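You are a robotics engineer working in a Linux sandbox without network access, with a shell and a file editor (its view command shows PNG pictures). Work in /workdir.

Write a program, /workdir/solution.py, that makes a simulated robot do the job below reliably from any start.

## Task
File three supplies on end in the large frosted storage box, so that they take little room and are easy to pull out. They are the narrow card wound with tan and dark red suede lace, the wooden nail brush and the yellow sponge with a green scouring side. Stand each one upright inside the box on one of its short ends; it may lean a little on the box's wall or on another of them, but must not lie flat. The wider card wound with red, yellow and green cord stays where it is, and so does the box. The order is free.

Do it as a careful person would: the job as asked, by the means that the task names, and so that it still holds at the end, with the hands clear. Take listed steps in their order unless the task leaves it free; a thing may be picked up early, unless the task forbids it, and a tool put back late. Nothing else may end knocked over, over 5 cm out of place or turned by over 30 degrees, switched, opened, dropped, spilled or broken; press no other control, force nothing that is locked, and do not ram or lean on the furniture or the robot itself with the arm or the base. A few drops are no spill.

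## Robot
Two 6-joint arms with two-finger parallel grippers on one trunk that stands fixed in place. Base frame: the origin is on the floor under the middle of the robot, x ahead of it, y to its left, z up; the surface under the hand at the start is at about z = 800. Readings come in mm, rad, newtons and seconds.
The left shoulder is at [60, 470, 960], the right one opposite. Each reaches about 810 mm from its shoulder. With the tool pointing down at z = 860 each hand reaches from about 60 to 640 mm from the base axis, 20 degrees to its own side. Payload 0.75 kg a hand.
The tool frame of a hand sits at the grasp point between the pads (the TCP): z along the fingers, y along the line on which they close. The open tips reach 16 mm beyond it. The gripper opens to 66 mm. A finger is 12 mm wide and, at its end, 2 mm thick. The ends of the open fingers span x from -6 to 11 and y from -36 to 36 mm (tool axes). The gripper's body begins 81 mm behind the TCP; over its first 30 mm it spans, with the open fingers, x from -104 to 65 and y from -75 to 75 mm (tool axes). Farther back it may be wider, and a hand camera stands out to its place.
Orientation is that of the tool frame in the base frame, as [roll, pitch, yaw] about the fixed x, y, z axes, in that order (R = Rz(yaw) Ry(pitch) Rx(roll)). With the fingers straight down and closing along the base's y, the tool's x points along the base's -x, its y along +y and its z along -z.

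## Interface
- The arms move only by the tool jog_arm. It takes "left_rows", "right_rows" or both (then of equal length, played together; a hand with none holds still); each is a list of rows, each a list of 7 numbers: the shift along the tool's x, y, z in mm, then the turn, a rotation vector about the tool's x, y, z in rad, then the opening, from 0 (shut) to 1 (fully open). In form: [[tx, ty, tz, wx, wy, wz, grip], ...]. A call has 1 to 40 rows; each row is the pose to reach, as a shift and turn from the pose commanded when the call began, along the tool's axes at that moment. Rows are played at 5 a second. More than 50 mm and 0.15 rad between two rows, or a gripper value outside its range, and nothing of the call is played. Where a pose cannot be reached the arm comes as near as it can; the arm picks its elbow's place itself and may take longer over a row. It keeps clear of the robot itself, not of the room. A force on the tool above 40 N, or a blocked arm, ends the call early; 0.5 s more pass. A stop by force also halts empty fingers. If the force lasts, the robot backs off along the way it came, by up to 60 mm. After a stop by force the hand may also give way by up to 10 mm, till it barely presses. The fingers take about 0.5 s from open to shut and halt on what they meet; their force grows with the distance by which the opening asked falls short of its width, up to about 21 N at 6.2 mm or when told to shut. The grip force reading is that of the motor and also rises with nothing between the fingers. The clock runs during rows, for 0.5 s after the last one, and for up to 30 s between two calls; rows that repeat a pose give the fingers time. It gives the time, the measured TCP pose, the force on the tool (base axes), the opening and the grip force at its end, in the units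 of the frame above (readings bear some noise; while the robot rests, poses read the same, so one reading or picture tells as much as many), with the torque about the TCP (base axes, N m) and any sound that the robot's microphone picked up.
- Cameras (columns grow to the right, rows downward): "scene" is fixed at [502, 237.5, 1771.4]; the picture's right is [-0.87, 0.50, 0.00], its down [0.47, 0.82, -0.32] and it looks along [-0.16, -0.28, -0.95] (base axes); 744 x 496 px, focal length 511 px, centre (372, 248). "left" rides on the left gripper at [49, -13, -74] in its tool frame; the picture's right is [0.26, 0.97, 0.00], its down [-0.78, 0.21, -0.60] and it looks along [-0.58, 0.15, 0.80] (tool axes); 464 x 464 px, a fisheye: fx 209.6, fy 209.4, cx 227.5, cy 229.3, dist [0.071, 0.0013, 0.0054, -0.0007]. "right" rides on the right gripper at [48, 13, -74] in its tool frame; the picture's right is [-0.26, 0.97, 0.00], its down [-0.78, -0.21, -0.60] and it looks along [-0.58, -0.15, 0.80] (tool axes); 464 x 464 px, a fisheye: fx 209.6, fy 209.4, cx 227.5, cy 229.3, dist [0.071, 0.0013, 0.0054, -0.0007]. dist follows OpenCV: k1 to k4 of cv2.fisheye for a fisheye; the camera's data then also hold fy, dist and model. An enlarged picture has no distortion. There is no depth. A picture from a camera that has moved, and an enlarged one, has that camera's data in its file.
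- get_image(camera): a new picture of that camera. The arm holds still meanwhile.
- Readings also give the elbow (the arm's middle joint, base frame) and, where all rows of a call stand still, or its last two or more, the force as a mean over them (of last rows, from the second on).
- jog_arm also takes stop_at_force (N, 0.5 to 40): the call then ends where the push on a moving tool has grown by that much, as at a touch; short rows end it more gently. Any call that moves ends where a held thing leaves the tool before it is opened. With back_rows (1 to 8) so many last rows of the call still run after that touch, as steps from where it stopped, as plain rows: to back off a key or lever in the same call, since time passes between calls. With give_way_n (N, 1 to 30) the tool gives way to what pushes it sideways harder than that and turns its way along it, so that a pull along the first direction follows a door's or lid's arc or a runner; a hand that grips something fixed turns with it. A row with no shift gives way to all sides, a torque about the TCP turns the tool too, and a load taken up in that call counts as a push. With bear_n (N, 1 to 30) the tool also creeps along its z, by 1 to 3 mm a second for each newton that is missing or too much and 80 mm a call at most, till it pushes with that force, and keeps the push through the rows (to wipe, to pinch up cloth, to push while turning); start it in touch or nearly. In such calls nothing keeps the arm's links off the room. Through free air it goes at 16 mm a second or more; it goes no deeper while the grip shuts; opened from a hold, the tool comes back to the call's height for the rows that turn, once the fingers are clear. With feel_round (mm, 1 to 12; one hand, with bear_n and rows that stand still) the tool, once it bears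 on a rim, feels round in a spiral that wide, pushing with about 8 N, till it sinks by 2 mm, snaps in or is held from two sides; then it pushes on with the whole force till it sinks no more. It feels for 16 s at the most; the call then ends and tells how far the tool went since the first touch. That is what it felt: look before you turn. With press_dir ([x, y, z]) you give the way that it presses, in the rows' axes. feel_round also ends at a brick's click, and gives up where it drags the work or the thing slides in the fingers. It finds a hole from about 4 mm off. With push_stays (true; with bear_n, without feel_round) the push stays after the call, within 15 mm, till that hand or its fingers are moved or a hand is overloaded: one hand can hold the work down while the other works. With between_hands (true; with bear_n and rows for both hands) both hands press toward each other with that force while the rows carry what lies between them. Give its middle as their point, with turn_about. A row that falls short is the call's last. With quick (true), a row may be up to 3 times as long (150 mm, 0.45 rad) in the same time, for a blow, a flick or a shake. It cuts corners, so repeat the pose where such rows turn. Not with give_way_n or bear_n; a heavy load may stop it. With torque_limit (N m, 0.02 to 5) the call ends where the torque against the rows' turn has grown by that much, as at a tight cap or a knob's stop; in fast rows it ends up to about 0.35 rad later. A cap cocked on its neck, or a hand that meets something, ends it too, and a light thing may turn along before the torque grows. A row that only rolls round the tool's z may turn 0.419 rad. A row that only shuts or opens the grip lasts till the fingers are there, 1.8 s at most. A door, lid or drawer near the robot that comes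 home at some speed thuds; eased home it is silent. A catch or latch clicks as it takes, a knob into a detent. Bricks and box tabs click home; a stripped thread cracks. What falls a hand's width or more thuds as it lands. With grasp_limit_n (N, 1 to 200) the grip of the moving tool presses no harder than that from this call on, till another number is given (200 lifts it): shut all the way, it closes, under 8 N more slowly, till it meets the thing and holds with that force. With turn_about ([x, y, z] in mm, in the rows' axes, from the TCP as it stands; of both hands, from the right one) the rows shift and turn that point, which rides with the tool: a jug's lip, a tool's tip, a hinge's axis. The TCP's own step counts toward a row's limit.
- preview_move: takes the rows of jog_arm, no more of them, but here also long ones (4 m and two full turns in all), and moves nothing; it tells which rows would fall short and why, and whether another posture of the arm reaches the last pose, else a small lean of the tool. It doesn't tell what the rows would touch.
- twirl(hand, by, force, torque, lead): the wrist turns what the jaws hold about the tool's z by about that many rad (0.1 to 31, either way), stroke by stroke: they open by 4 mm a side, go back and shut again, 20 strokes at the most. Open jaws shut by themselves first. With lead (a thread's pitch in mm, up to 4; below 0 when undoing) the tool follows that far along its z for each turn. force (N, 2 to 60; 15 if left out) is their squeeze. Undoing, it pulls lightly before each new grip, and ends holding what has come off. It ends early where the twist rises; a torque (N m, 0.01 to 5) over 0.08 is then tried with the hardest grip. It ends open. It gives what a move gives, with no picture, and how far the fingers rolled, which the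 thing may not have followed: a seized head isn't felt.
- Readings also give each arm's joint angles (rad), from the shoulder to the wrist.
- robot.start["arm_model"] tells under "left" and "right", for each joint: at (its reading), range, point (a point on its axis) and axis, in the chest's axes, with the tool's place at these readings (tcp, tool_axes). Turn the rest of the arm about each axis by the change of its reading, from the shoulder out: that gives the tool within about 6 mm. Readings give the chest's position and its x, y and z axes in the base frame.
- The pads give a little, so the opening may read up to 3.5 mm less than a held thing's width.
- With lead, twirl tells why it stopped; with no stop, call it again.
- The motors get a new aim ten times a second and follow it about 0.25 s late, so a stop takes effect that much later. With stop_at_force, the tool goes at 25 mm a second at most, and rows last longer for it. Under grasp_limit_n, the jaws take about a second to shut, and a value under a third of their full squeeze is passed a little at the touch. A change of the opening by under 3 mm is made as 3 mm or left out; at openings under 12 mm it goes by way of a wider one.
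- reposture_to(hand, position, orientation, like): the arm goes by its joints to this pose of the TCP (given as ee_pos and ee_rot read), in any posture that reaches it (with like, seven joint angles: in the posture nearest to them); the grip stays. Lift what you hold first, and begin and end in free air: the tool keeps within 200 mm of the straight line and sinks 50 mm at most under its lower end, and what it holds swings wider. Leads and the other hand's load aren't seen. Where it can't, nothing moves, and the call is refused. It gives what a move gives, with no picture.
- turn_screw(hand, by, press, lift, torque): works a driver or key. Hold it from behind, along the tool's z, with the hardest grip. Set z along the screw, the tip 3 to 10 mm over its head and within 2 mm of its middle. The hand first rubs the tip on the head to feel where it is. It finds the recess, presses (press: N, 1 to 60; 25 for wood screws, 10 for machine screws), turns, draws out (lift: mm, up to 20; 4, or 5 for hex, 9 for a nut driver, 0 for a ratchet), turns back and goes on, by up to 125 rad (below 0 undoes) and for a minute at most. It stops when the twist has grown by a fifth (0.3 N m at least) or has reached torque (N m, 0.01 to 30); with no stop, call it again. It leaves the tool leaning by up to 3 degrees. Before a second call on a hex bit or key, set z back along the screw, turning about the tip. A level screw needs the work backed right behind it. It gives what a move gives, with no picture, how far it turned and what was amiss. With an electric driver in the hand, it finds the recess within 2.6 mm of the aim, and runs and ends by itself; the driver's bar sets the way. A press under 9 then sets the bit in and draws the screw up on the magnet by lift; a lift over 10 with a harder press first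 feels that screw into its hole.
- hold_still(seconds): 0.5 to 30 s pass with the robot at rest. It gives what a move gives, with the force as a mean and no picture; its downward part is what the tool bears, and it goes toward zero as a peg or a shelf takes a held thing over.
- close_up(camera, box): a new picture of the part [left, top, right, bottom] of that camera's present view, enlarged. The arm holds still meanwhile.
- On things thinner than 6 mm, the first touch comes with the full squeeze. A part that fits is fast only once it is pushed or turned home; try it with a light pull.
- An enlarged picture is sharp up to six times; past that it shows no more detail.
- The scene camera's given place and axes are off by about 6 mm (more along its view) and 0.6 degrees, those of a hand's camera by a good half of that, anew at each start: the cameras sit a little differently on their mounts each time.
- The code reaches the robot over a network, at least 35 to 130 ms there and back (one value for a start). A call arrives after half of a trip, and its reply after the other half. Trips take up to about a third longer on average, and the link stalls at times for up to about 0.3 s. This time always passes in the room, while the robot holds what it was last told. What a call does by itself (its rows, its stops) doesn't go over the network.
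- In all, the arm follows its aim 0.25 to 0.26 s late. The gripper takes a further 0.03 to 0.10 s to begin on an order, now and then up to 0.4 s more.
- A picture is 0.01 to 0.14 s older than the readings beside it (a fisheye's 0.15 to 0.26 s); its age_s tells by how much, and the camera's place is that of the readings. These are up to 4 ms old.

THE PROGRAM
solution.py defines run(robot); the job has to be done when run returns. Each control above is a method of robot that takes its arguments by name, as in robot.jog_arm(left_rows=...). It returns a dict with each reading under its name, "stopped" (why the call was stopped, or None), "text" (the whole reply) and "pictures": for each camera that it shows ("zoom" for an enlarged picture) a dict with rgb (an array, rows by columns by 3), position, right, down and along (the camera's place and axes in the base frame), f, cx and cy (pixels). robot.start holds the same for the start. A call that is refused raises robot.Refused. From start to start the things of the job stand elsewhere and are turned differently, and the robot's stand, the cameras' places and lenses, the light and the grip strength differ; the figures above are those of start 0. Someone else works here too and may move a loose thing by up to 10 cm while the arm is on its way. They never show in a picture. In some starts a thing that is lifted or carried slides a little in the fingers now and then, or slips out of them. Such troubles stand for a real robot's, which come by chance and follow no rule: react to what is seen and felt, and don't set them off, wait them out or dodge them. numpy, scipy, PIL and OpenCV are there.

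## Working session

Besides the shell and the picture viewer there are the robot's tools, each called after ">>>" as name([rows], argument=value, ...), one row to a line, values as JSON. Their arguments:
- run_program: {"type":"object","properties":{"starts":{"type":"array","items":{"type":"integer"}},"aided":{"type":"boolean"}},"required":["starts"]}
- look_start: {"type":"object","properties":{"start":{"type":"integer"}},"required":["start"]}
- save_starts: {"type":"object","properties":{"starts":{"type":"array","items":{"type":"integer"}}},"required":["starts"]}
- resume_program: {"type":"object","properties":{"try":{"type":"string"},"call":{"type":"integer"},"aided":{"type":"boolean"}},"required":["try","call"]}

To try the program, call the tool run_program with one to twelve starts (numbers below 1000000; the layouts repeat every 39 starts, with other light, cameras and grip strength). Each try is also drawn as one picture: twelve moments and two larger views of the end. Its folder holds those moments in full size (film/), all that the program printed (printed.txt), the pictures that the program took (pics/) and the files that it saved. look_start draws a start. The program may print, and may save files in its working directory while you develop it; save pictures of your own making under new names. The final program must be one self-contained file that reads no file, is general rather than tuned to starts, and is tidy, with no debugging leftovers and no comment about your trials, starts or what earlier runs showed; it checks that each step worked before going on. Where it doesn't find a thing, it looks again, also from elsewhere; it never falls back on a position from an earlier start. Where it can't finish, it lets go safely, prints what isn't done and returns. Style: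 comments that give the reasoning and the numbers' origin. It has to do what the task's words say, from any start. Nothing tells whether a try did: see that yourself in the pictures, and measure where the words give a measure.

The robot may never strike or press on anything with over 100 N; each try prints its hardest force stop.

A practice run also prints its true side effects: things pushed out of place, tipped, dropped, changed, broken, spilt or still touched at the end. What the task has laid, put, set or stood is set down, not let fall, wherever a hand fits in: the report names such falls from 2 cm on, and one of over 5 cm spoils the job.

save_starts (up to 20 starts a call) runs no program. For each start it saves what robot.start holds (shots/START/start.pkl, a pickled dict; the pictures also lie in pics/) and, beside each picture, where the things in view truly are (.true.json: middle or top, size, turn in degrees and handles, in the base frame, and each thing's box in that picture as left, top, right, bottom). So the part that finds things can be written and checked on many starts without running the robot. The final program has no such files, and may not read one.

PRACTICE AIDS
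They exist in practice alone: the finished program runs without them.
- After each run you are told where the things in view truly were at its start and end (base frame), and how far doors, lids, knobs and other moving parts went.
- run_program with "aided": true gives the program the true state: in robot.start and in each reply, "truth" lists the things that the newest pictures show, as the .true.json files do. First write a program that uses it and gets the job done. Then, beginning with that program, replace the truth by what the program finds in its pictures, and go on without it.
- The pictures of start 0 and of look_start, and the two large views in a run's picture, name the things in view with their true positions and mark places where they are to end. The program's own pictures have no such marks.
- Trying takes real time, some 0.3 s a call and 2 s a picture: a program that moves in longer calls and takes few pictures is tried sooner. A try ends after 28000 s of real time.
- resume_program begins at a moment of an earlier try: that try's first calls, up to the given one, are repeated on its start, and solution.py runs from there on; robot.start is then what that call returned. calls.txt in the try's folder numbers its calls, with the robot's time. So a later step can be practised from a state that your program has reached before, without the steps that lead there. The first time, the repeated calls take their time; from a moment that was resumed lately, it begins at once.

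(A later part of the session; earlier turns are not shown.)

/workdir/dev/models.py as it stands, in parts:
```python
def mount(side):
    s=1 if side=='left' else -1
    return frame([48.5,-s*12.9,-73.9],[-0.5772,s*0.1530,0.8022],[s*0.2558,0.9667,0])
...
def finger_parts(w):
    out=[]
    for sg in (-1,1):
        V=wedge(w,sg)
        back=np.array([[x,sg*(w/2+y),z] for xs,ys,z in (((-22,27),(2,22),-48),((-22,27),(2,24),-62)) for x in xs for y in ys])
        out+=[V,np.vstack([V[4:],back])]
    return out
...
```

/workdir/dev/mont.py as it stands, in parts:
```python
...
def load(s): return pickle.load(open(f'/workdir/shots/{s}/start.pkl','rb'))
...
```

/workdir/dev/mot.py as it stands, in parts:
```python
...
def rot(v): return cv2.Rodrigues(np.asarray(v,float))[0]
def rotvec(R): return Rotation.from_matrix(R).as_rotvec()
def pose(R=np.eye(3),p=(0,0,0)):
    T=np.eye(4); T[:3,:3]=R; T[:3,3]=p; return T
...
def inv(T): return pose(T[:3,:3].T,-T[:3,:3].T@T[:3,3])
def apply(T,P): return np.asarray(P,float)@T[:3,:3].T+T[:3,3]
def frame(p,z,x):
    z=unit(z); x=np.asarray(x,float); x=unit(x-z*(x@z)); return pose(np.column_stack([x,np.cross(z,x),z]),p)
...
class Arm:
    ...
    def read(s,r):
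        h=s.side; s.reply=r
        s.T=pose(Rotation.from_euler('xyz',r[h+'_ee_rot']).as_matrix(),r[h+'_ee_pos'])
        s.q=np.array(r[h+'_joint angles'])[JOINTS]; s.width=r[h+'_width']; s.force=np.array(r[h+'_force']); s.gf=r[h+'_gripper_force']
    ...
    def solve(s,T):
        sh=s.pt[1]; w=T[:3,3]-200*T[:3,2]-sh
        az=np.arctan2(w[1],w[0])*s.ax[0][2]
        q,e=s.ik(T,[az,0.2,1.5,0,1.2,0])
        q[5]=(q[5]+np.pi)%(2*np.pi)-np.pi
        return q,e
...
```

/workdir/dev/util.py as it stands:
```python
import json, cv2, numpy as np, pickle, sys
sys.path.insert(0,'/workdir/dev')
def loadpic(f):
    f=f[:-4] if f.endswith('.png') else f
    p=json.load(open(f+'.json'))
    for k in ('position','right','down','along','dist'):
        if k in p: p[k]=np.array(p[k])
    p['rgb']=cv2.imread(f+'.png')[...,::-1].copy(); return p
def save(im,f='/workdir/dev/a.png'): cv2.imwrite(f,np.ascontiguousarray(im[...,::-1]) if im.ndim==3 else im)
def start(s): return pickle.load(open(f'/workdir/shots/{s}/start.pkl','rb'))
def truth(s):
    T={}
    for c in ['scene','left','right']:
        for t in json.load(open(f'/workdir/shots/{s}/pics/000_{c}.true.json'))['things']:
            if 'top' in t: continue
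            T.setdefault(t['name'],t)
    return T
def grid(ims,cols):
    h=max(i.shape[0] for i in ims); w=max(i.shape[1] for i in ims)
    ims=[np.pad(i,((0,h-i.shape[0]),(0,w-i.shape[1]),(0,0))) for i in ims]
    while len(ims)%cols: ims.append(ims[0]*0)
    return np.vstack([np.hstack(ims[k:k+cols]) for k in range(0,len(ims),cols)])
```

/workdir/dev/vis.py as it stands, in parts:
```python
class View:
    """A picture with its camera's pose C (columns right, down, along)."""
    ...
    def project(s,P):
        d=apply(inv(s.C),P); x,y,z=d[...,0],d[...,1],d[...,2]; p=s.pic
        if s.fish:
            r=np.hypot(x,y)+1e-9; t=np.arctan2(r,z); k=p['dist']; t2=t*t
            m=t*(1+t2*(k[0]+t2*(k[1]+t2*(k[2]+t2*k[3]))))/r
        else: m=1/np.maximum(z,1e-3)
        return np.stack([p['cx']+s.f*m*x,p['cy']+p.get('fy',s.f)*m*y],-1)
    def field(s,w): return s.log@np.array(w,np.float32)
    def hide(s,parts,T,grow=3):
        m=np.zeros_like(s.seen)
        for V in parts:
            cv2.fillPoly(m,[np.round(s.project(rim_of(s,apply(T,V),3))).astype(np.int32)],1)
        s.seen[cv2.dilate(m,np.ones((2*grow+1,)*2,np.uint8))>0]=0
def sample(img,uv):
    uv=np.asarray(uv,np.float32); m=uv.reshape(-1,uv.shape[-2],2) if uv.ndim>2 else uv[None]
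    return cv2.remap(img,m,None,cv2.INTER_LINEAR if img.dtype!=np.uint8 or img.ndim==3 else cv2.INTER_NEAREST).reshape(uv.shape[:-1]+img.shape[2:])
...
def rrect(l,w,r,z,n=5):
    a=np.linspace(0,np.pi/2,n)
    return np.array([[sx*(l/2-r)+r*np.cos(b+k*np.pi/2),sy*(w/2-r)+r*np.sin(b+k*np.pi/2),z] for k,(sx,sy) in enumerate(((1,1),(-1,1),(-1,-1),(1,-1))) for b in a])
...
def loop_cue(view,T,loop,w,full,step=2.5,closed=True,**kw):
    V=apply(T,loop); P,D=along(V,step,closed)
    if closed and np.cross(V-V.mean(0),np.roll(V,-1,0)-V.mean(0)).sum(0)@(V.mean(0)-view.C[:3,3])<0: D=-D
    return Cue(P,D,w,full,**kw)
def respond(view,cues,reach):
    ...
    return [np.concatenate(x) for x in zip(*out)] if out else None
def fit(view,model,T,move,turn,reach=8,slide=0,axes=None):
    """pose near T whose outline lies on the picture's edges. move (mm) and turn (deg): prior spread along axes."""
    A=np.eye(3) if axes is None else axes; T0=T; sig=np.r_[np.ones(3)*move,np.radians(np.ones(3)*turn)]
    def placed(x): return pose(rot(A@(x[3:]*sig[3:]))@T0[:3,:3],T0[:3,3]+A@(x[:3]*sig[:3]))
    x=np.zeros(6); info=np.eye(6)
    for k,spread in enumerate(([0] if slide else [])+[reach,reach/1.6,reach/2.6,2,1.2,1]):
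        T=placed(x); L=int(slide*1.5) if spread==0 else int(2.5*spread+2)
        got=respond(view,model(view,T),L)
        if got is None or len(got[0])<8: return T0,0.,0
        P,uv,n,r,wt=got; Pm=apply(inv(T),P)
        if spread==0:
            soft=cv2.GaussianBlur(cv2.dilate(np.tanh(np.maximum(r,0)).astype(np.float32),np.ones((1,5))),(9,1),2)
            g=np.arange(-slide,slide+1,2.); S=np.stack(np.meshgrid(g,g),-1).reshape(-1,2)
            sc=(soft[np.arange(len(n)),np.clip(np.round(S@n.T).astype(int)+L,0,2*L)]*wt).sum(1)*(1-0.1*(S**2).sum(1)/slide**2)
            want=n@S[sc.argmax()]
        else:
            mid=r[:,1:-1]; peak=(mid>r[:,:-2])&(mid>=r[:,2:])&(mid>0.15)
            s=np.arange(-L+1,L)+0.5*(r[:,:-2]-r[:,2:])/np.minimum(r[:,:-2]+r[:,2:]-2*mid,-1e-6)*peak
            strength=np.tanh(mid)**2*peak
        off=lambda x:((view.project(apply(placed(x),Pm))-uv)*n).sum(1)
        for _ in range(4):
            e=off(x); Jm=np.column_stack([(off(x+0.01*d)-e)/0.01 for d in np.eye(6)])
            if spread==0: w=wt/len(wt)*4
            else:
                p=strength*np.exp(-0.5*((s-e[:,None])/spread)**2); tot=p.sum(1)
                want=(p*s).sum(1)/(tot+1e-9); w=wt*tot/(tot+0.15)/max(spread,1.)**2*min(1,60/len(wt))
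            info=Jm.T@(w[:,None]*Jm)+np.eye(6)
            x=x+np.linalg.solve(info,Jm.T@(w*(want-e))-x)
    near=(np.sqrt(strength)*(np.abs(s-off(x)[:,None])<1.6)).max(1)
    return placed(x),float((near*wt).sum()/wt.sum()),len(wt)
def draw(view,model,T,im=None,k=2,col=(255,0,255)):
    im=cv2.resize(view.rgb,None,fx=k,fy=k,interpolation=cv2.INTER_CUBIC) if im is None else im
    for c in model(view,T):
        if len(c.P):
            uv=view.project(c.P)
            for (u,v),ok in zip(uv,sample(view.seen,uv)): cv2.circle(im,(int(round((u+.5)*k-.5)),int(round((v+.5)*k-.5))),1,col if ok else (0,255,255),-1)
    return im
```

View /workdir/dev/a.png

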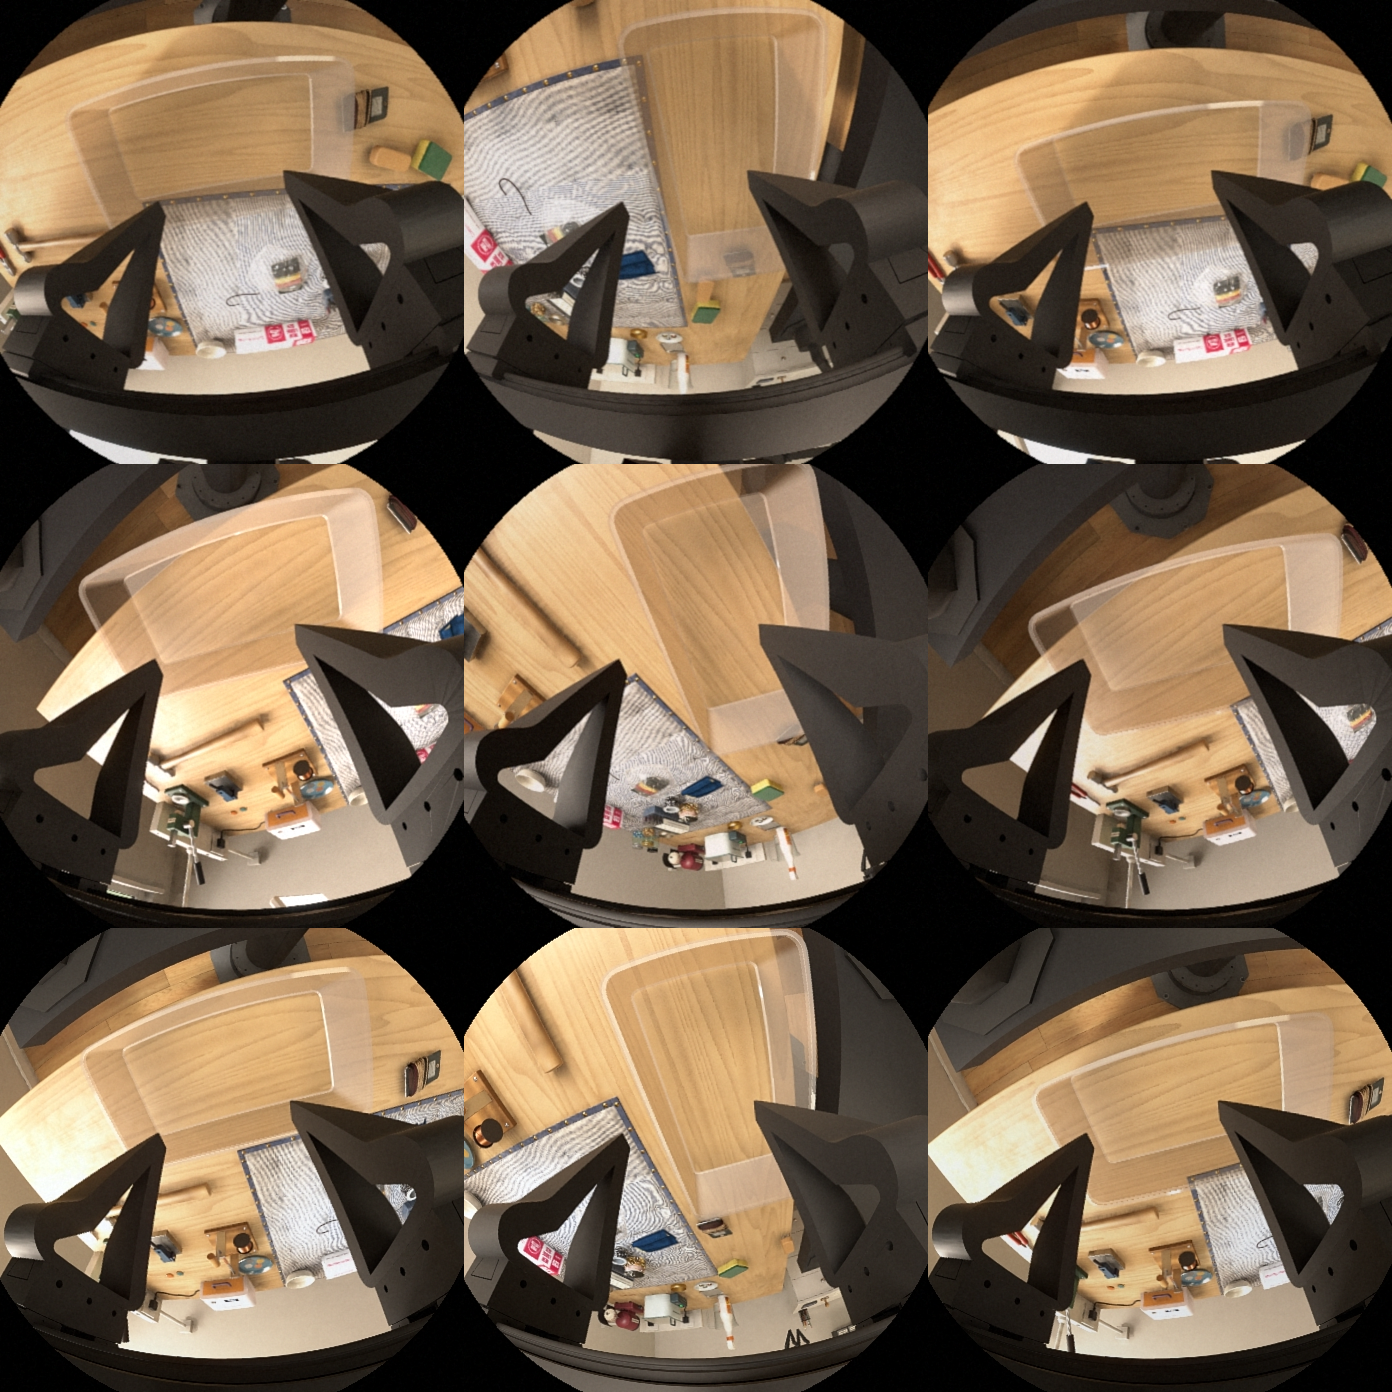

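```bash
cd /workdir/dev; cat > t8.py <<'E'
from util import *; from mot import *
exec(open('vis.py').read()); exec(open('models.py').read())
ims=[]
for s in (0,23):
    D=pickle.load(open(f'../runs/007_start{s}/log.pkl','rb'))
    for e in D['log']:
        if e['tag'] in ('box0','zoom_box'):
            v=View(e['pic']); F=v.field(PALE); m=np.median(F[v.h//8:v.h//2,v.w//4:3*v.w//4]); im=np.clip((F-m)*500+110,0,255).astype(np.uint8)
            im=np.dstack([im]*3)
            if e['tag']=='box0': im=cv2.resize(im[10:280,40:420],None,fx=2,fy=2,interpolation=cv2.INTER_CUBIC)
            else: print(im.shape,e['pic']['f']); im=cv2.resize(im,None,fx=540/im.shape[0],fy=540/im.shape[0],interpolation=cv2.INTER_AREA)
            ims.append(im)
save(grid(ims,2))
E
python3 t8.py
```

```text
(496, 744, 3) 1142.6
(496, 744, 3) 1681.4
```

View /workdir/dev/a.png

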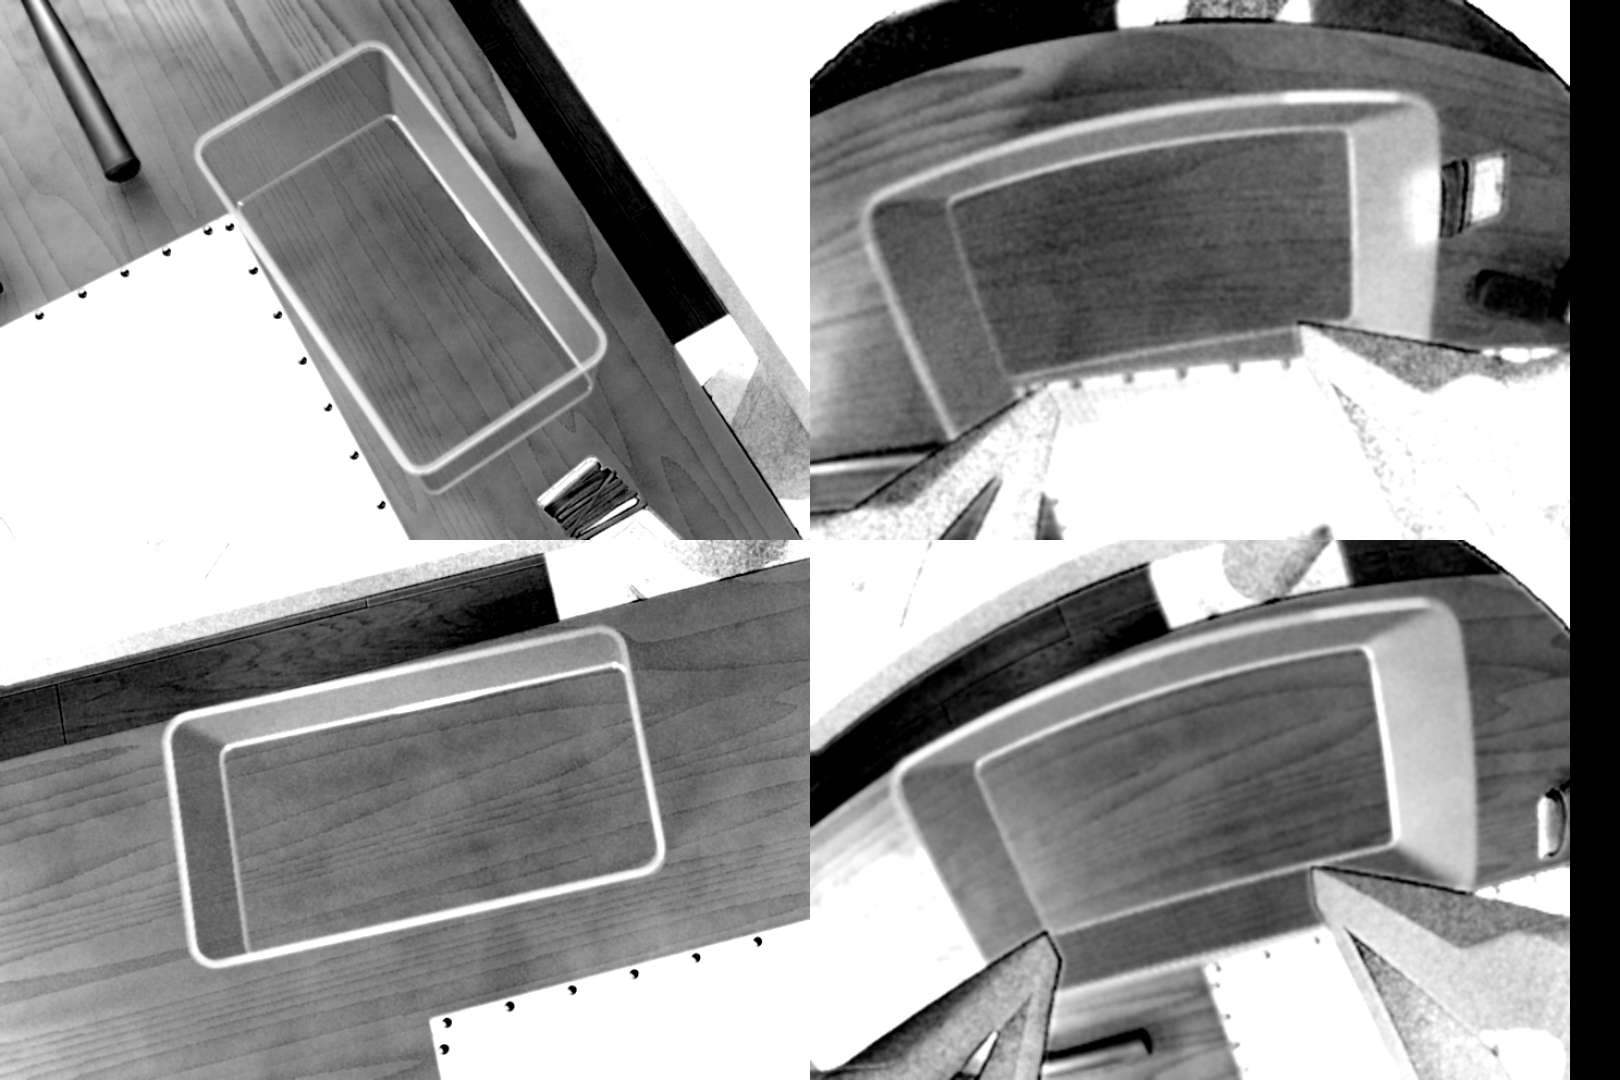

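```bash
cd /workdir/dev; python3 - <<'E'
s=open('vis.py').read()
old=s[s.index("            g=np.arange(-slide,slide+1,2.)"):s.index("        else:\n            mid=r[:,1:-1]")]
new='''            c=uv-uv.mean(0); g=np.arange(-slide,slide+1,2.); size=np.linalg.norm(c,axis=1).max()
            steps=lambda most:np.linspace(-most,most,2*int(most*size/2.5)+1) if most*size>=2.5 else [0.]
            S=np.stack(np.meshgrid(g,g,steps(np.radians(spin)),steps(0.006*spin)),-1).reshape(-1,4)
            B=np.column_stack([n,n[:,1]*c[:,0]-n[:,0]*c[:,1],(n*c).sum(1)])
            sc=soft[np.arange(len(n)),np.clip(np.round(S@B.T).astype(int)+L,0,2*L)]@wt*(1-0.1*(S[:,:2]**2).sum(1)/slide**2)
            want=B@S[sc.argmax()]
'''
s=s.replace(old,new).replace("reach=8,slide=0,axes=None","reach=8,slide=0,axes=None,spin=0").replace("L=int(slide*1.5) if","L=int(slide*1.5+2*spin) if")
open('vis.py','w').write(s)
E
cat > t9.py <<'E'
from util import *; from mot import *
exec(open('vis.py').read()); exec(open('models.py').read())
import time
from scipy.optimize import least_squares
V=[]
for s in (0,4,1,6,9,23):
    D=pickle.load(open(f'../runs/007_start{s}/log.pkl','rb')); O=D['O']
    for e in D['log']:
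        if 'box' not in e['tag']: continue
        if 'zoom' in e['tag']: v=View(e['pic'])
        else:
            v=View(e['pic'],e['T']@mount('right')); v.hide(finger_parts(e['width']),e['T'],8)
        V.append([s,e['tag'],v,O['box'],O['box']])
p=np.array([323,168,18,102,301,145,8,3.])
def mk(p):
    def box(view,T): return [loop_cue(view,T,rrect(*p[:4]),PALE,0.05,5,ridge=5),loop_cue(view,T,rrect(*p[4:]),PALE,0.04,5,ridge=2.5,weight=0.7)]
    return box
for it in range(3):
    obs=[]
    for x in V:
        s,t,v,T0,_=x; t0=time.time()
        T,sc,k=fit(v,mk(p),T0,15,5 if 'zoom' not in t else [1,1,3],reach=4,slide=30,spin=7 if 'zoom' not in t else 2); x[4]=T
        if it!=1: print(s,f'{t:9s}',(T[:3,3]-T0[:3,3]).round(1),np.degrees(rotvec(T[:3,:3]@T0[:3,:3].T)).round(1),round(sc,2),k,round(time.time()-t0,2))
        if sc<0.5: continue
        for j,c in enumerate(mk(p)(v,T)):
            P,uv,n,r,wt=respond(v,[c],5); i=r[:,1:-1].argmax(1)+1; a=np.arange(len(i)); pk=r[a,i]; ok=(pk>0.4)&(pk>=r[a,i-1])&(pk>=r[a,i+1])
            d=i-5+0.5*(r[a,i-1]-r[a,i+1])/np.minimum(r[a,i-1]+r[a,i+1]-2*pk,-1e-6)
            obs.append((x,j,apply(inv(T),P[ok]),(uv+n*d[:,None])[ok],n[ok]))
    xs=[x for x in V if any(o[0] is x for o in obs)]
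    def res(z):
        out=[z[:8]*[.01,.01,.01,3,.01,.01,.01,3]]
        for x,j,Pm,uv,n in obs:
            i=[y is x for y in xs].index(True); d=z[8+6*i:14+6*i]; T=x[4]@pose(rot(d[3:]/200),d[:3]); q=z[4*j:4*j+4]; p0=p[4*j:4*j+4]
            Q=Pm.copy(); Q[:,0]+=np.sign(Q[:,0])*q[0]/2; Q[:,1]+=np.sign(Q[:,1])*q[1]/2; Q[:,2]+=q[3]
            cx=np.abs(Pm[:,:2])-(p0[:2]/2-p0[2]); cn=(cx>0).all(1); Q[cn,:2]+=np.sign(Pm[cn,:2])*(cx[cn]/p0[2]-1)*q[2]
            out.append(((x[2].project(apply(T,Q))-uv)*n).sum(1))
            if j==0 and 'zoom' in x[1]: out.append([(T[2,3]-800)/3])
        return np.concatenate(out)
    r=least_squares(res,np.zeros(8+6*len(xs)),loss='soft_l1',max_nfev=8); p=p+r.x[:8]; print(p.round(1),np.sqrt(np.mean(r.fun**2)))
E
time python3 t9.py
```

```text
0 zoom_box  [ 0.4 13.  25.9] [ 1.5  2.8 -0.2] 0.74 365 0.3
0 box0      [  4.6 -11.4  12.6] [-12.4   1.1  -5.8] 0.6 312 0.74
0 box1      [ 22.  -13.3  12. ] [-7.8  5.6 -6.5] 0.45 297 0.45
0 box2      [  2.2 -15.6  14.4] [-12.6   0.6  -6.8] 0.61 265 0.43
4 zoom_box  [-17.7 -10.    5. ] [-0.7  2.5 -0.7] 0.49 365 0.16
4 box0      [-6.9  6.6 17.9] [-3.9  5.1 -2.3] 0.45 324 0.54
4 box1      [  6.5 -20.1   1.8] [-3.7 -0.9 -3.1] 0.39 295 0.51
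4 box2      [-10.5   3.1  -1. ] [ 3.7  1.9 -2.7] 0.4 278 0.4
1 zoom_box  [ 2.  -7.5  4.1] [ 1.  -0.2 -0.3] 0.49 365 0.21
1 box0      [-14.5  22.   21.1] [1.1 4.  2.7] 0.49 315 0.56
1 box1      [-2.3 -3.  -1.6] [ 0.9 -1.3  1.8] 0.49 287 0.8
1 box2      [-25.3  27.5  14.6] [3.9 6.8 2.2] 0.42 285 0.46
6 zoom_box  [-14.7 -15.4   0.1] [0.  2.6 0. ] 0.64 365 0.27
6 box0      [ 1.5  0.9 11.6] [-3.6  1.9 -1.7] 0.58 321 0.49
6 box1      [ 3.3 -6.2  6.9] [-0.   2.5 -2.5] 0.43 289 0.33
6 box2      [-3.3  1.1 12.6] [-4.1  2.8 -1.9] 0.59 272 0.52
9 zoom_box  [-18.5 -11.5  14.7] [-0.8  2.4 -0.5] 0.55 365 0.22
9 box0      [ 0.2 15.  17. ] [-3.   2.   3.1] 0.52 313 0.61
9 box1      [  6.8 -15.2  11.5] [-3.6 -3.6  2.4] 0.5 284 0.5
9 box2      [-13.4  10.3   3.3] [1.  4.5 2.5] 0.35 288 0.54
23 zoom_box  [11.3 28.8 77.1] [ 2.2 -1.5 -0.7] 0.75 365 0.28
23 box0      [11.5  0.5 12.3] [-3.6 -1.   1.2] 0.64 311 0.76
23 box1      [21.9 -9.5  7. ] [-3.8 -6.8  1. ] 0.72 297 0.67
23 box2      [ 3.9  2.5 15.5] [-4.8  0.   0.8] 0.65 270 0.91
[326.1 171.8  17.5 103.1 308.6 149.4  10.8   1.4] 0.9601885243964492
[326.6 173.3  17.2 104.  311.6 152.9  10.7   0.9] 0.9561735851806747
0 zoom_box  [-0.5 -1.   0.2] [-0.6  1.8  0.1] 0.79 375 0.41
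0 box0      [  7.9 -15.9   3. ] [-9.3  0.  -6. ] 0.63 315 1.54
0 box1      [ 20.  -11.3   2.5] [-5.6  4.1 -6.3] 0.53 304 0.84
0 box2      [  7.  -15.4   9.6] [-9.2 -0.2 -6.4] 0.62 270 0.61
4 zoom_box  [-7.9 -7.5 15.8] [-0.8 -2.2 -0.2] 0.67 375 0.31
4 box0      [-10.3  -7.6  12.7] [ 5.5  0.1 -3.9] 0.47 332 0.93
4 box1      [ 4.  -9.8 18.7] [-4.  -1.4 -3.1] 0.47 291 0.66
4 box2      [-6.5  3.  12.7] [-4.4  4.5 -3.4] 0.46 275 0.69
1 zoom_box  [ -2.5 -11.4  25.1] [-0.3  1.9 -0.2] 0.88 375 0.38
1 box0      [-13.6  15.8  11.5] [5.4 1.3 1.7] 0.53 322 1.03
1 box1      [-5.5  6.  15.6] [ 1.3 -2.2  2. ] 0.59 283 0.69
1 box2      [-21.1  26.6  14.6] [1.  6.7 2.1] 0.52 287 0.68
6 zoom_box  [-0.3 -7.2 20.9] [-0.8 -1.1  0. ] 0.82 371 0.47
6 box0      [ 4.  -4.   3.1] [-1.3  0.3 -1.9] 0.63 326 1.12
6 box1      [ 4.5 -6.6 -0.2] [-0.6  1.2 -2.9] 0.46 297 0.83
6 box2      [ 1.2 -1.9  5.5] [-2.9  1.6 -1.7] 0.59 277 0.92
9 zoom_box  [-10.6  -4.8  27.9] [ 1.   1.9 -0.7] 0.77 375 0.33
9 box0      [ 2.2 10.7  9.1] [-1.1  0.5  2.8] 0.55 322 0.9
9 box1      [  4.9 -12.3   5.4] [-1.5 -3.3  2.7] 0.5 292 0.72
9 box2      [-0.6 12.8 11.6] [-0.1 -0.6  2.4] 0.48 282 0.42
23 zoom_box  [-3.8 20.8 22.8] [ 0.4  2.2 -0.4] 0.85 375 0.16
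23 box0      [15.  -2.6  4.8] [-1.6 -2.   1. ] 0.65 314 0.41
23 box1      [19.6 -7.3  0.2] [-2.4 -5.9  1.2] 0.75 304 0.51
23 box2      [8.9 0.6 8.4] [-3.4 -1.   1. ] 0.67 275 0.68
[331.  176.7  17.2 103.8 316.8 159.   10.9   1.1] 0.8999639388169883
real	0m59.791s
user	1m10.605s
sys	0m9.982s
```

```bash
cd /workdir/dev; python3 - <<'E'
from util import *
import collections
S=collections.defaultdict(collections.Counter)
for s in range(39):
    for n,t in truth(s).items():
        if n in ('frosted storage box','nail brush','suede lace card'): S[n][tuple(t.get('size',()))]+=1
print(dict(S))
for t in json.load(open('/workdir/shots/23/pics/000_scene.true.json'))['things']:
    if 'box' in t['name']: print(t)
E
cat > t10.py <<'E'
from util import *; from mot import *
exec(open('vis.py').read()); exec(open('models.py').read())
ims=[]
for s in (0,23,1,9):
    D=pickle.load(open(f'../runs/007_start{s}/log.pkl','rb')); O=D['O']['box']
    for e in D['log']:
        if e['tag']=='zoom_box':
            v=View(e['pic']); F=v.field(PALE)
            for z in (103,2):
                X,Y=np.meshgrid(np.arange(-200,200,.5),np.arange(-120,120,.5)); P=apply(O,np.stack([X,Y,X*0+z],-1))
                G=sample(F,v.project(P)); 
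                a=G[180:300].mean(0); b=G[:,250:550].mean(1)
                from scipy.signal import find_peaks
                print(s,z,'x',[X[0,i] for i in find_peaks(a,prominence=0.02)[0]],'y',[Y[i,0] for i in find_peaks(b,prominence=0.02)[0]], 'cam',apply(inv(O),v.C[:3,3]).round())
E
python3 t10.py
```

```text
{'suede lace card': Counter({(65.0, 111.0, 24.0): 39}), 'nail brush': Counter({(95.0, 36.0, 34.0): 39}), 'frosted storage box': Counter({(328.0, 173.0, 105.0): 38})}
{'name': 'frosted storage box', 'top': [361.0, -280.0, 803.0], 'size': [300.0, 144.0], 'yaw': 88.0}
{'name': 'frosted storage box', 'centre': [361.0, -280.0, 852.0], 'size': [328.0, 173.0, 105.0], 'yaw': 88.0, 'tilt': 0, 'foot_top_z': [800.0, 905.0], 'box': [134, 284, 321, 410]}
0 103 x [np.float64(-164.0), np.float64(-100.0), np.float64(163.5), np.float64(181.0)] y [np.float64(-107.5), np.float64(-90.5), np.float64(56.5), np.float64(84.5)] cam [ 400. -125.  971.]
0 2 x [np.float64(-158.5), np.float64(54.0), np.float64(136.5), np.float64(155.5)] y [np.float64(-108.5), np.float64(-86.5), np.float64(77.5), np.float64(109.0)] cam [ 400. -125.  971.]
23 103 x [np.float64(-149.5), np.float64(-113.5), np.float64(181.0)] y [np.float64(-85.0), np.float64(-56.0), np.float64(-14.0), np.float64(42.5), np.float64(57.5), np.float64(65.0), np.float64(93.0)] cam [ 252. -206. 1406.]
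23 2 x [np.float64(-180.5), np.float64(-142.0), np.float64(175.5)] y [np.float64(-91.5), np.float64(-75.5), np.float64(-44.5), np.float64(0.5), np.float64(62.0), np.float64(78.0), np.float64(86.0), np.float64(116.0)] cam [ 252. -206. 1406.]
1 103 x [np.float64(-182.5), np.float64(-144.0), np.float64(144.5), np.float64(153.0)] y [np.float64(-88.5), np.float64(55.0), np.float64(91.0)] cam [ 148. -200. 1012.]
1 2 x [np.float64(-176.5), np.float64(144.0), np.float64(153.5)] y [np.float64(-76.5), np.float64(83.5)] cam [ 148. -200. 1012.]
9 103 x [np.float64(-151.0), np.float64(-27.0), np.float64(141.0), np.float64(181.0)] y [np.float64(-98.5), np.float64(-74.0), np.float64(75.0), np.float64(81.5)] cam [-192.   86. 1088.]
9 2 x [np.float64(-147.0), np.float64(-11.0), np.float64(175.0)] y [np.float64(-117.0), np.float64(-90.0), np.float64(74.0), np.float64(81.5)] cam [-192.   86. 1088.]
```

```bash
cd /workdir/dev; sed -i 's/p=np.array(\[323,168,18,102,301,145,8,3.\])/p=np.array([332,178,17,103,318,161,11,2.])/; s/if it!=1: print/if it==2: print/' t9.py; cat >> t9.py <<'E'
ims=[draw(x[2],mk(p),x[4],k=1 if 'zoom' in x[1] else 2)[:500,60:860] for x in V if (x[0],x[1]) in ((4,'box0'),(9,'box1'),(9,'zoom_box'),(1,'box2'))]
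save(grid(ims,2))
E
time python3 t9.py
```

```text
[332.4 177.6  17.3 103.5 318.  162.2  11.    1.6] 0.6999801936869965
[332.6 177.7  17.4 103.5 318.2 162.6  11.2   1.6] 0.7525020806150421
0 zoom_box  [  1.   -8.1 -16.3] [-0.2 -0.   0.1] 0.85 386 0.37
0 box0      [ 11.2 -23.2  -7.3] [-4.1 -1.6 -6.4] 0.73 326 0.69
0 box1      [ 16.9 -11.3 -11.5] [-4.2  0.3 -6.3] 0.56 315 0.44
0 box2      [ 13.3 -25.3  -6.6] [-4.7 -1.3 -5.9] 0.71 281 0.56
4 zoom_box  [-3.7 -8.7  0.1] [-0.3 -0.5 -0.1] 0.79 386 0.23
4 box0      [-5.6 -4.9  3. ] [ 0.9  0.  -3.2] 0.54 338 0.92
4 box1      [ 2.3 -9.8  2.5] [-0.7  0.2 -2.9] 0.51 305 0.68
4 box2      [-3.9 -4.2  4.8] [-1.4  1.5 -3.1] 0.49 283 0.76
1 zoom_box  [ -5.2 -13.9   6.7] [-0.7  0.5 -0.2] 0.81 386 0.29
1 box0      [-10.1  16.    5.9] [2.9 0.4 2.1] 0.7 332 0.73
1 box1      [-8.8  8.8 10.1] [ 2.5 -0.4  2. ] 0.65 290 0.59
1 box2      [-16.5  24.7   8.1] [1.  5.2 2.1] 0.54 295 0.63
6 zoom_box  [-5.1 -8.6  0.8] [-0.5  0.5  0. ] 0.98 382 0.29
6 box0      [ 7.6 -5.4 -1.5] [-1.3 -1.2 -2. ] 0.77 324 0.69
6 box1      [ 5.  -5.5 -4.8] [-1.6 -1.3 -1.7] 0.64 306 0.52
6 box2      [ 6.8 -4.8  0.6] [-2.  -0.4 -1.6] 0.7 283 0.87
9 zoom_box  [-10.7  -9.5   8. ] [ 0.2  0.2 -0.7] 0.88 386 0.29
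9 box0      [4.5 5.6 3. ] [ 1.  -1.7  2.3] 0.62 328 0.55
9 box1      [ 1.9 -9.9  0.3] [-0.2 -1.6  2.8] 0.57 297 0.62
9 box2      [ 2.3 10.7  6.4] [ 0.2 -1.   2.6] 0.5 290 0.92
23 zoom_box  [-5.2 16.3 -3.3] [ 0.5  0.4 -0.4] 0.99 386 0.23
23 box0      [19.2 -5.  -0.7] [-0.5 -3.8  0.9] 0.8 319 0.73
23 box1      [16.1 -5.4 -5.2] [-1.8 -3.8  1.2] 0.86 311 0.56
23 box2      [15.1 -1.4  3.6] [-2.3 -2.8  1.2] 0.79 283 0.8
[332.4 177.7  17.3 103.6 318.1 162.8  11.2   1.6] 0.713669749364824
real	1m3.639s
user	1m16.165s
sys	0m9.187s
```

View /workdir/dev/a.png

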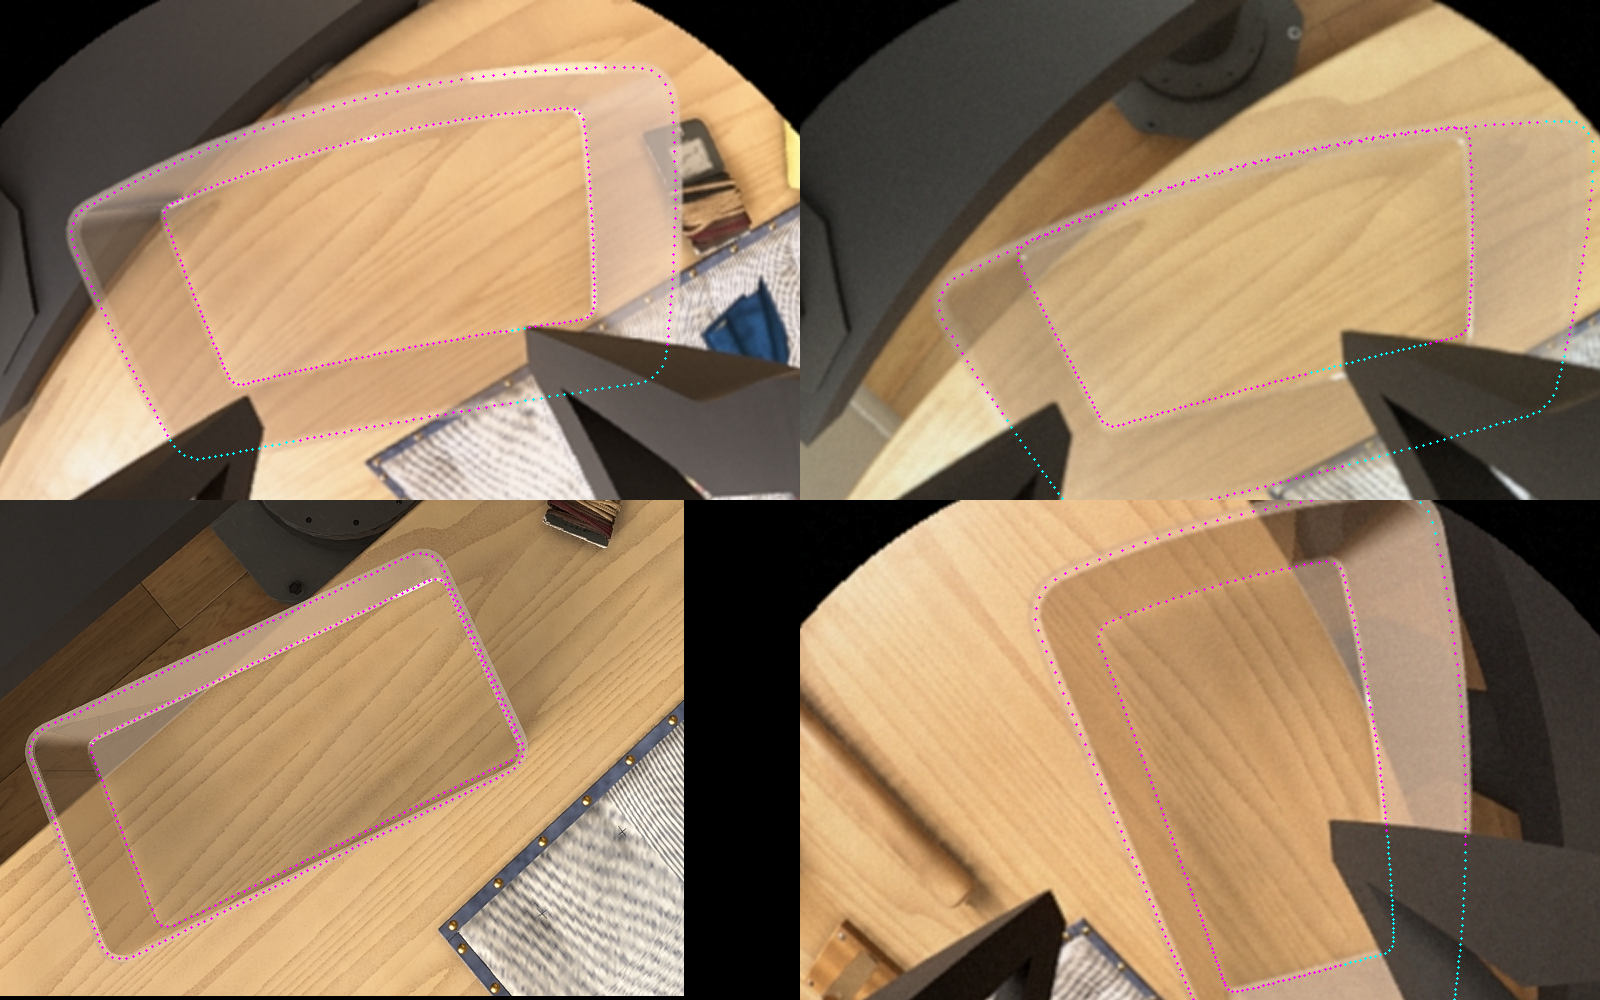

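```bash
cd /workdir/dev; sed -i 's/^RIM=.*/RIM=rrect(332.4,177.7,17.3,103.5); FLOOR=rrect(318,162.6,11,1.6)/' models.py; cat > t11.py <<'E'
from util import *; from mot import *
class Rb: pass
rb=Rb(); rb.start=start(0); L,R=Arm(rb,'left'),Arm(rb,'right')
print(L.lim.round(2).tolist())
for s in range(0,39,6):
    st=start(s); print(s,np.round(st['chest position']),np.round(st['chest axes'],2).tolist()[0],end='; ')
print()
for az in (-15,0,15):
  for tilt in (45,):
    for p in ((330,40),(330,150),(430,40),(430,150)):
        t=np.radians(tilt); Rz=rot([0,0,np.radians(az)])
        O=frame([*p,950],Rz@[0,np.sin(t),np.cos(t)],Rz@[0,-np.cos(t),np.sin(t)])
        GL=frame([-15,0,9],DOWN,[1,0,0]); out=[]
        q,e=L.solve(O@GL); out.append(f'L{q[3:].round(1)} {q[2]:.1f} e{e:.0f}')
        for x,d in (([0,0,1],130),([0,0,1],36),([0,1,0],40),([0,-1,0],40)):
            q,e=R.solve(O@frame([d,0,0],[-1,0,0],x)); out.append(f'R{q[3:].round(1)} {q[2]:.1f} e{e:.0f}')
        print(az,tilt,p,*out)
E
python3 t11.py
```

```text
[[-3.05, 3.05], [-1.82, 1.22], [0.03, 3.11], [-3.05, 3.05], [-1.83, 2.2], [-3.05, 3.05]]
0 [ -0.   0. 960.] [1.0, -0.0, 0.0]; 6 [  0.   0. 960.] [1.0, -0.0, 0.0]; 12 [  0.  -0. 960.] [1.0, 0.0, 0.0]; 18 [  0.  -0. 960.] [1.0, 0.0, 0.0]; 24 [  0.   0. 960.] [1.0, -0.0, 0.0]; 30 [  0.  -0. 960.] [1.0, -0.0, 0.0]; 36 [  0.   0. 960.] [1.0, -0.0, 0.0]; 
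-15 45 (330, 40) L[0.9 0.9 1.5] 1.7 e0 R[0.5 0.6 2.5] 1.8 e0 R[0.5 0.5 2.5] 1.7 e0 R[ 0.5  0.5 -2.3] 1.7 e0 R[0.5 0.5 0.9] 1.7 e0
-15 45 (330, 150) L[0.9 1.  1.3] 2.0 e0 R[0.3 0.7 2.8] 1.4 e0 R[0.2 0.6 2.8] 1.2 e0 R[ 0.2  0.6 -1.9] 1.2 e0 R[0.2 0.6 1.2] 1.2 e0
-15 45 (430, 40) L[0.8 1.1 1.6] 1.3 e0 R[0.6 0.8 2.3] 1.5 e0 R[0.6 0.7 2.3] 1.4 e0 R[ 0.6  0.7 -2.4] 1.4 e0 R[0.6 0.7 0.7] 1.4 e0
-15 45 (430, 150) L[0.9 1.2 1.3] 1.6 e0 R[0.4 0.8 2.6] 1.1 e0 R[0.3 0.9 2.7] 0.7 e0 R[ 0.3  0.8 -2.1] 0.7 e0 R[0.3 0.8 1.1] 0.7 e0
0 45 (330, 40) L[1.  0.7 1.7] 1.9 e0 R[0.7 0.9 2. ] 1.7 e0 R[0.8 0.7 2. ] 1.6 e0 R[ 0.8  0.7 -2.7] 1.6 e0 R[0.8 0.7 0.4] 1.6 e0
0 45 (330, 150) L[1.  0.8 1.4] 2.1 e0 R[0.6 0.9 2.3] 1.3 e0 R[0.5 0.8 2.3] 1.1 e0 R[ 0.5  0.8 -2.4] 1.1 e0 R[0.5 0.8 0.8] 1.1 e0
0 45 (430, 40) L[0.9 0.8 1.7] 1.5 e0 R[0.7 1.  2. ] 1.3 e0 R[0.7 0.9 2. ] 1.2 e0 R[ 0.7  0.9 -2.7] 1.2 e0 R[0.7 0.9 0.4] 1.2 e0
0 45 (430, 150) L[0.9 0.9 1.5] 1.8 e0 R[0.6 1.1 2.3] 0.8 e0 R[0.5 1.2 2.4] 0.2 e0 R[ 0.5  1.2 -2.3] 0.3 e0 R[0.5 1.2 0.8] 0.3 e0
15 45 (330, 40) L[0.9 0.4 2. ] 2.0 e0 R[0.8 1.1 1.8] 1.5 e0 R[0.8 1.  1.8] 1.4 e0 R[ 0.8  1.  -2.9] 1.4 e0 R[0.8 1.  0.2] 1.4 e0
15 45 (330, 150) L[1.1 0.5 1.6] 2.3 e0 R[0.7 1.2 2. ] 1.0 e0 R[0.7 1.1 2.1] 0.8 e0 R[ 0.7  1.1 -2.6] 0.8 e0 R[0.7 1.1 0.5] 0.8 e0
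15 45 (430, 40) L[0.8 0.6 2. ] 1.7 e0 R[0.8 1.4 1.8] 1.0 e0 R[0.8 1.2 1.8] 1.0 e0 R[ 0.8  1.2 -2.9] 1.0 e0 R[0.8 1.2 0.2] 1.0 e0
15 45 (430, 150) L[1.  0.7 1.6] 1.9 e0 R[0.7 1.6 2.2] 0.1 e24 R[0.6 1.4 2.2] 0.1 e35 R[ 0.6  1.4 -2.5] 0.2 e38 R[0.6 1.5 0.7] -0.1 e30
```

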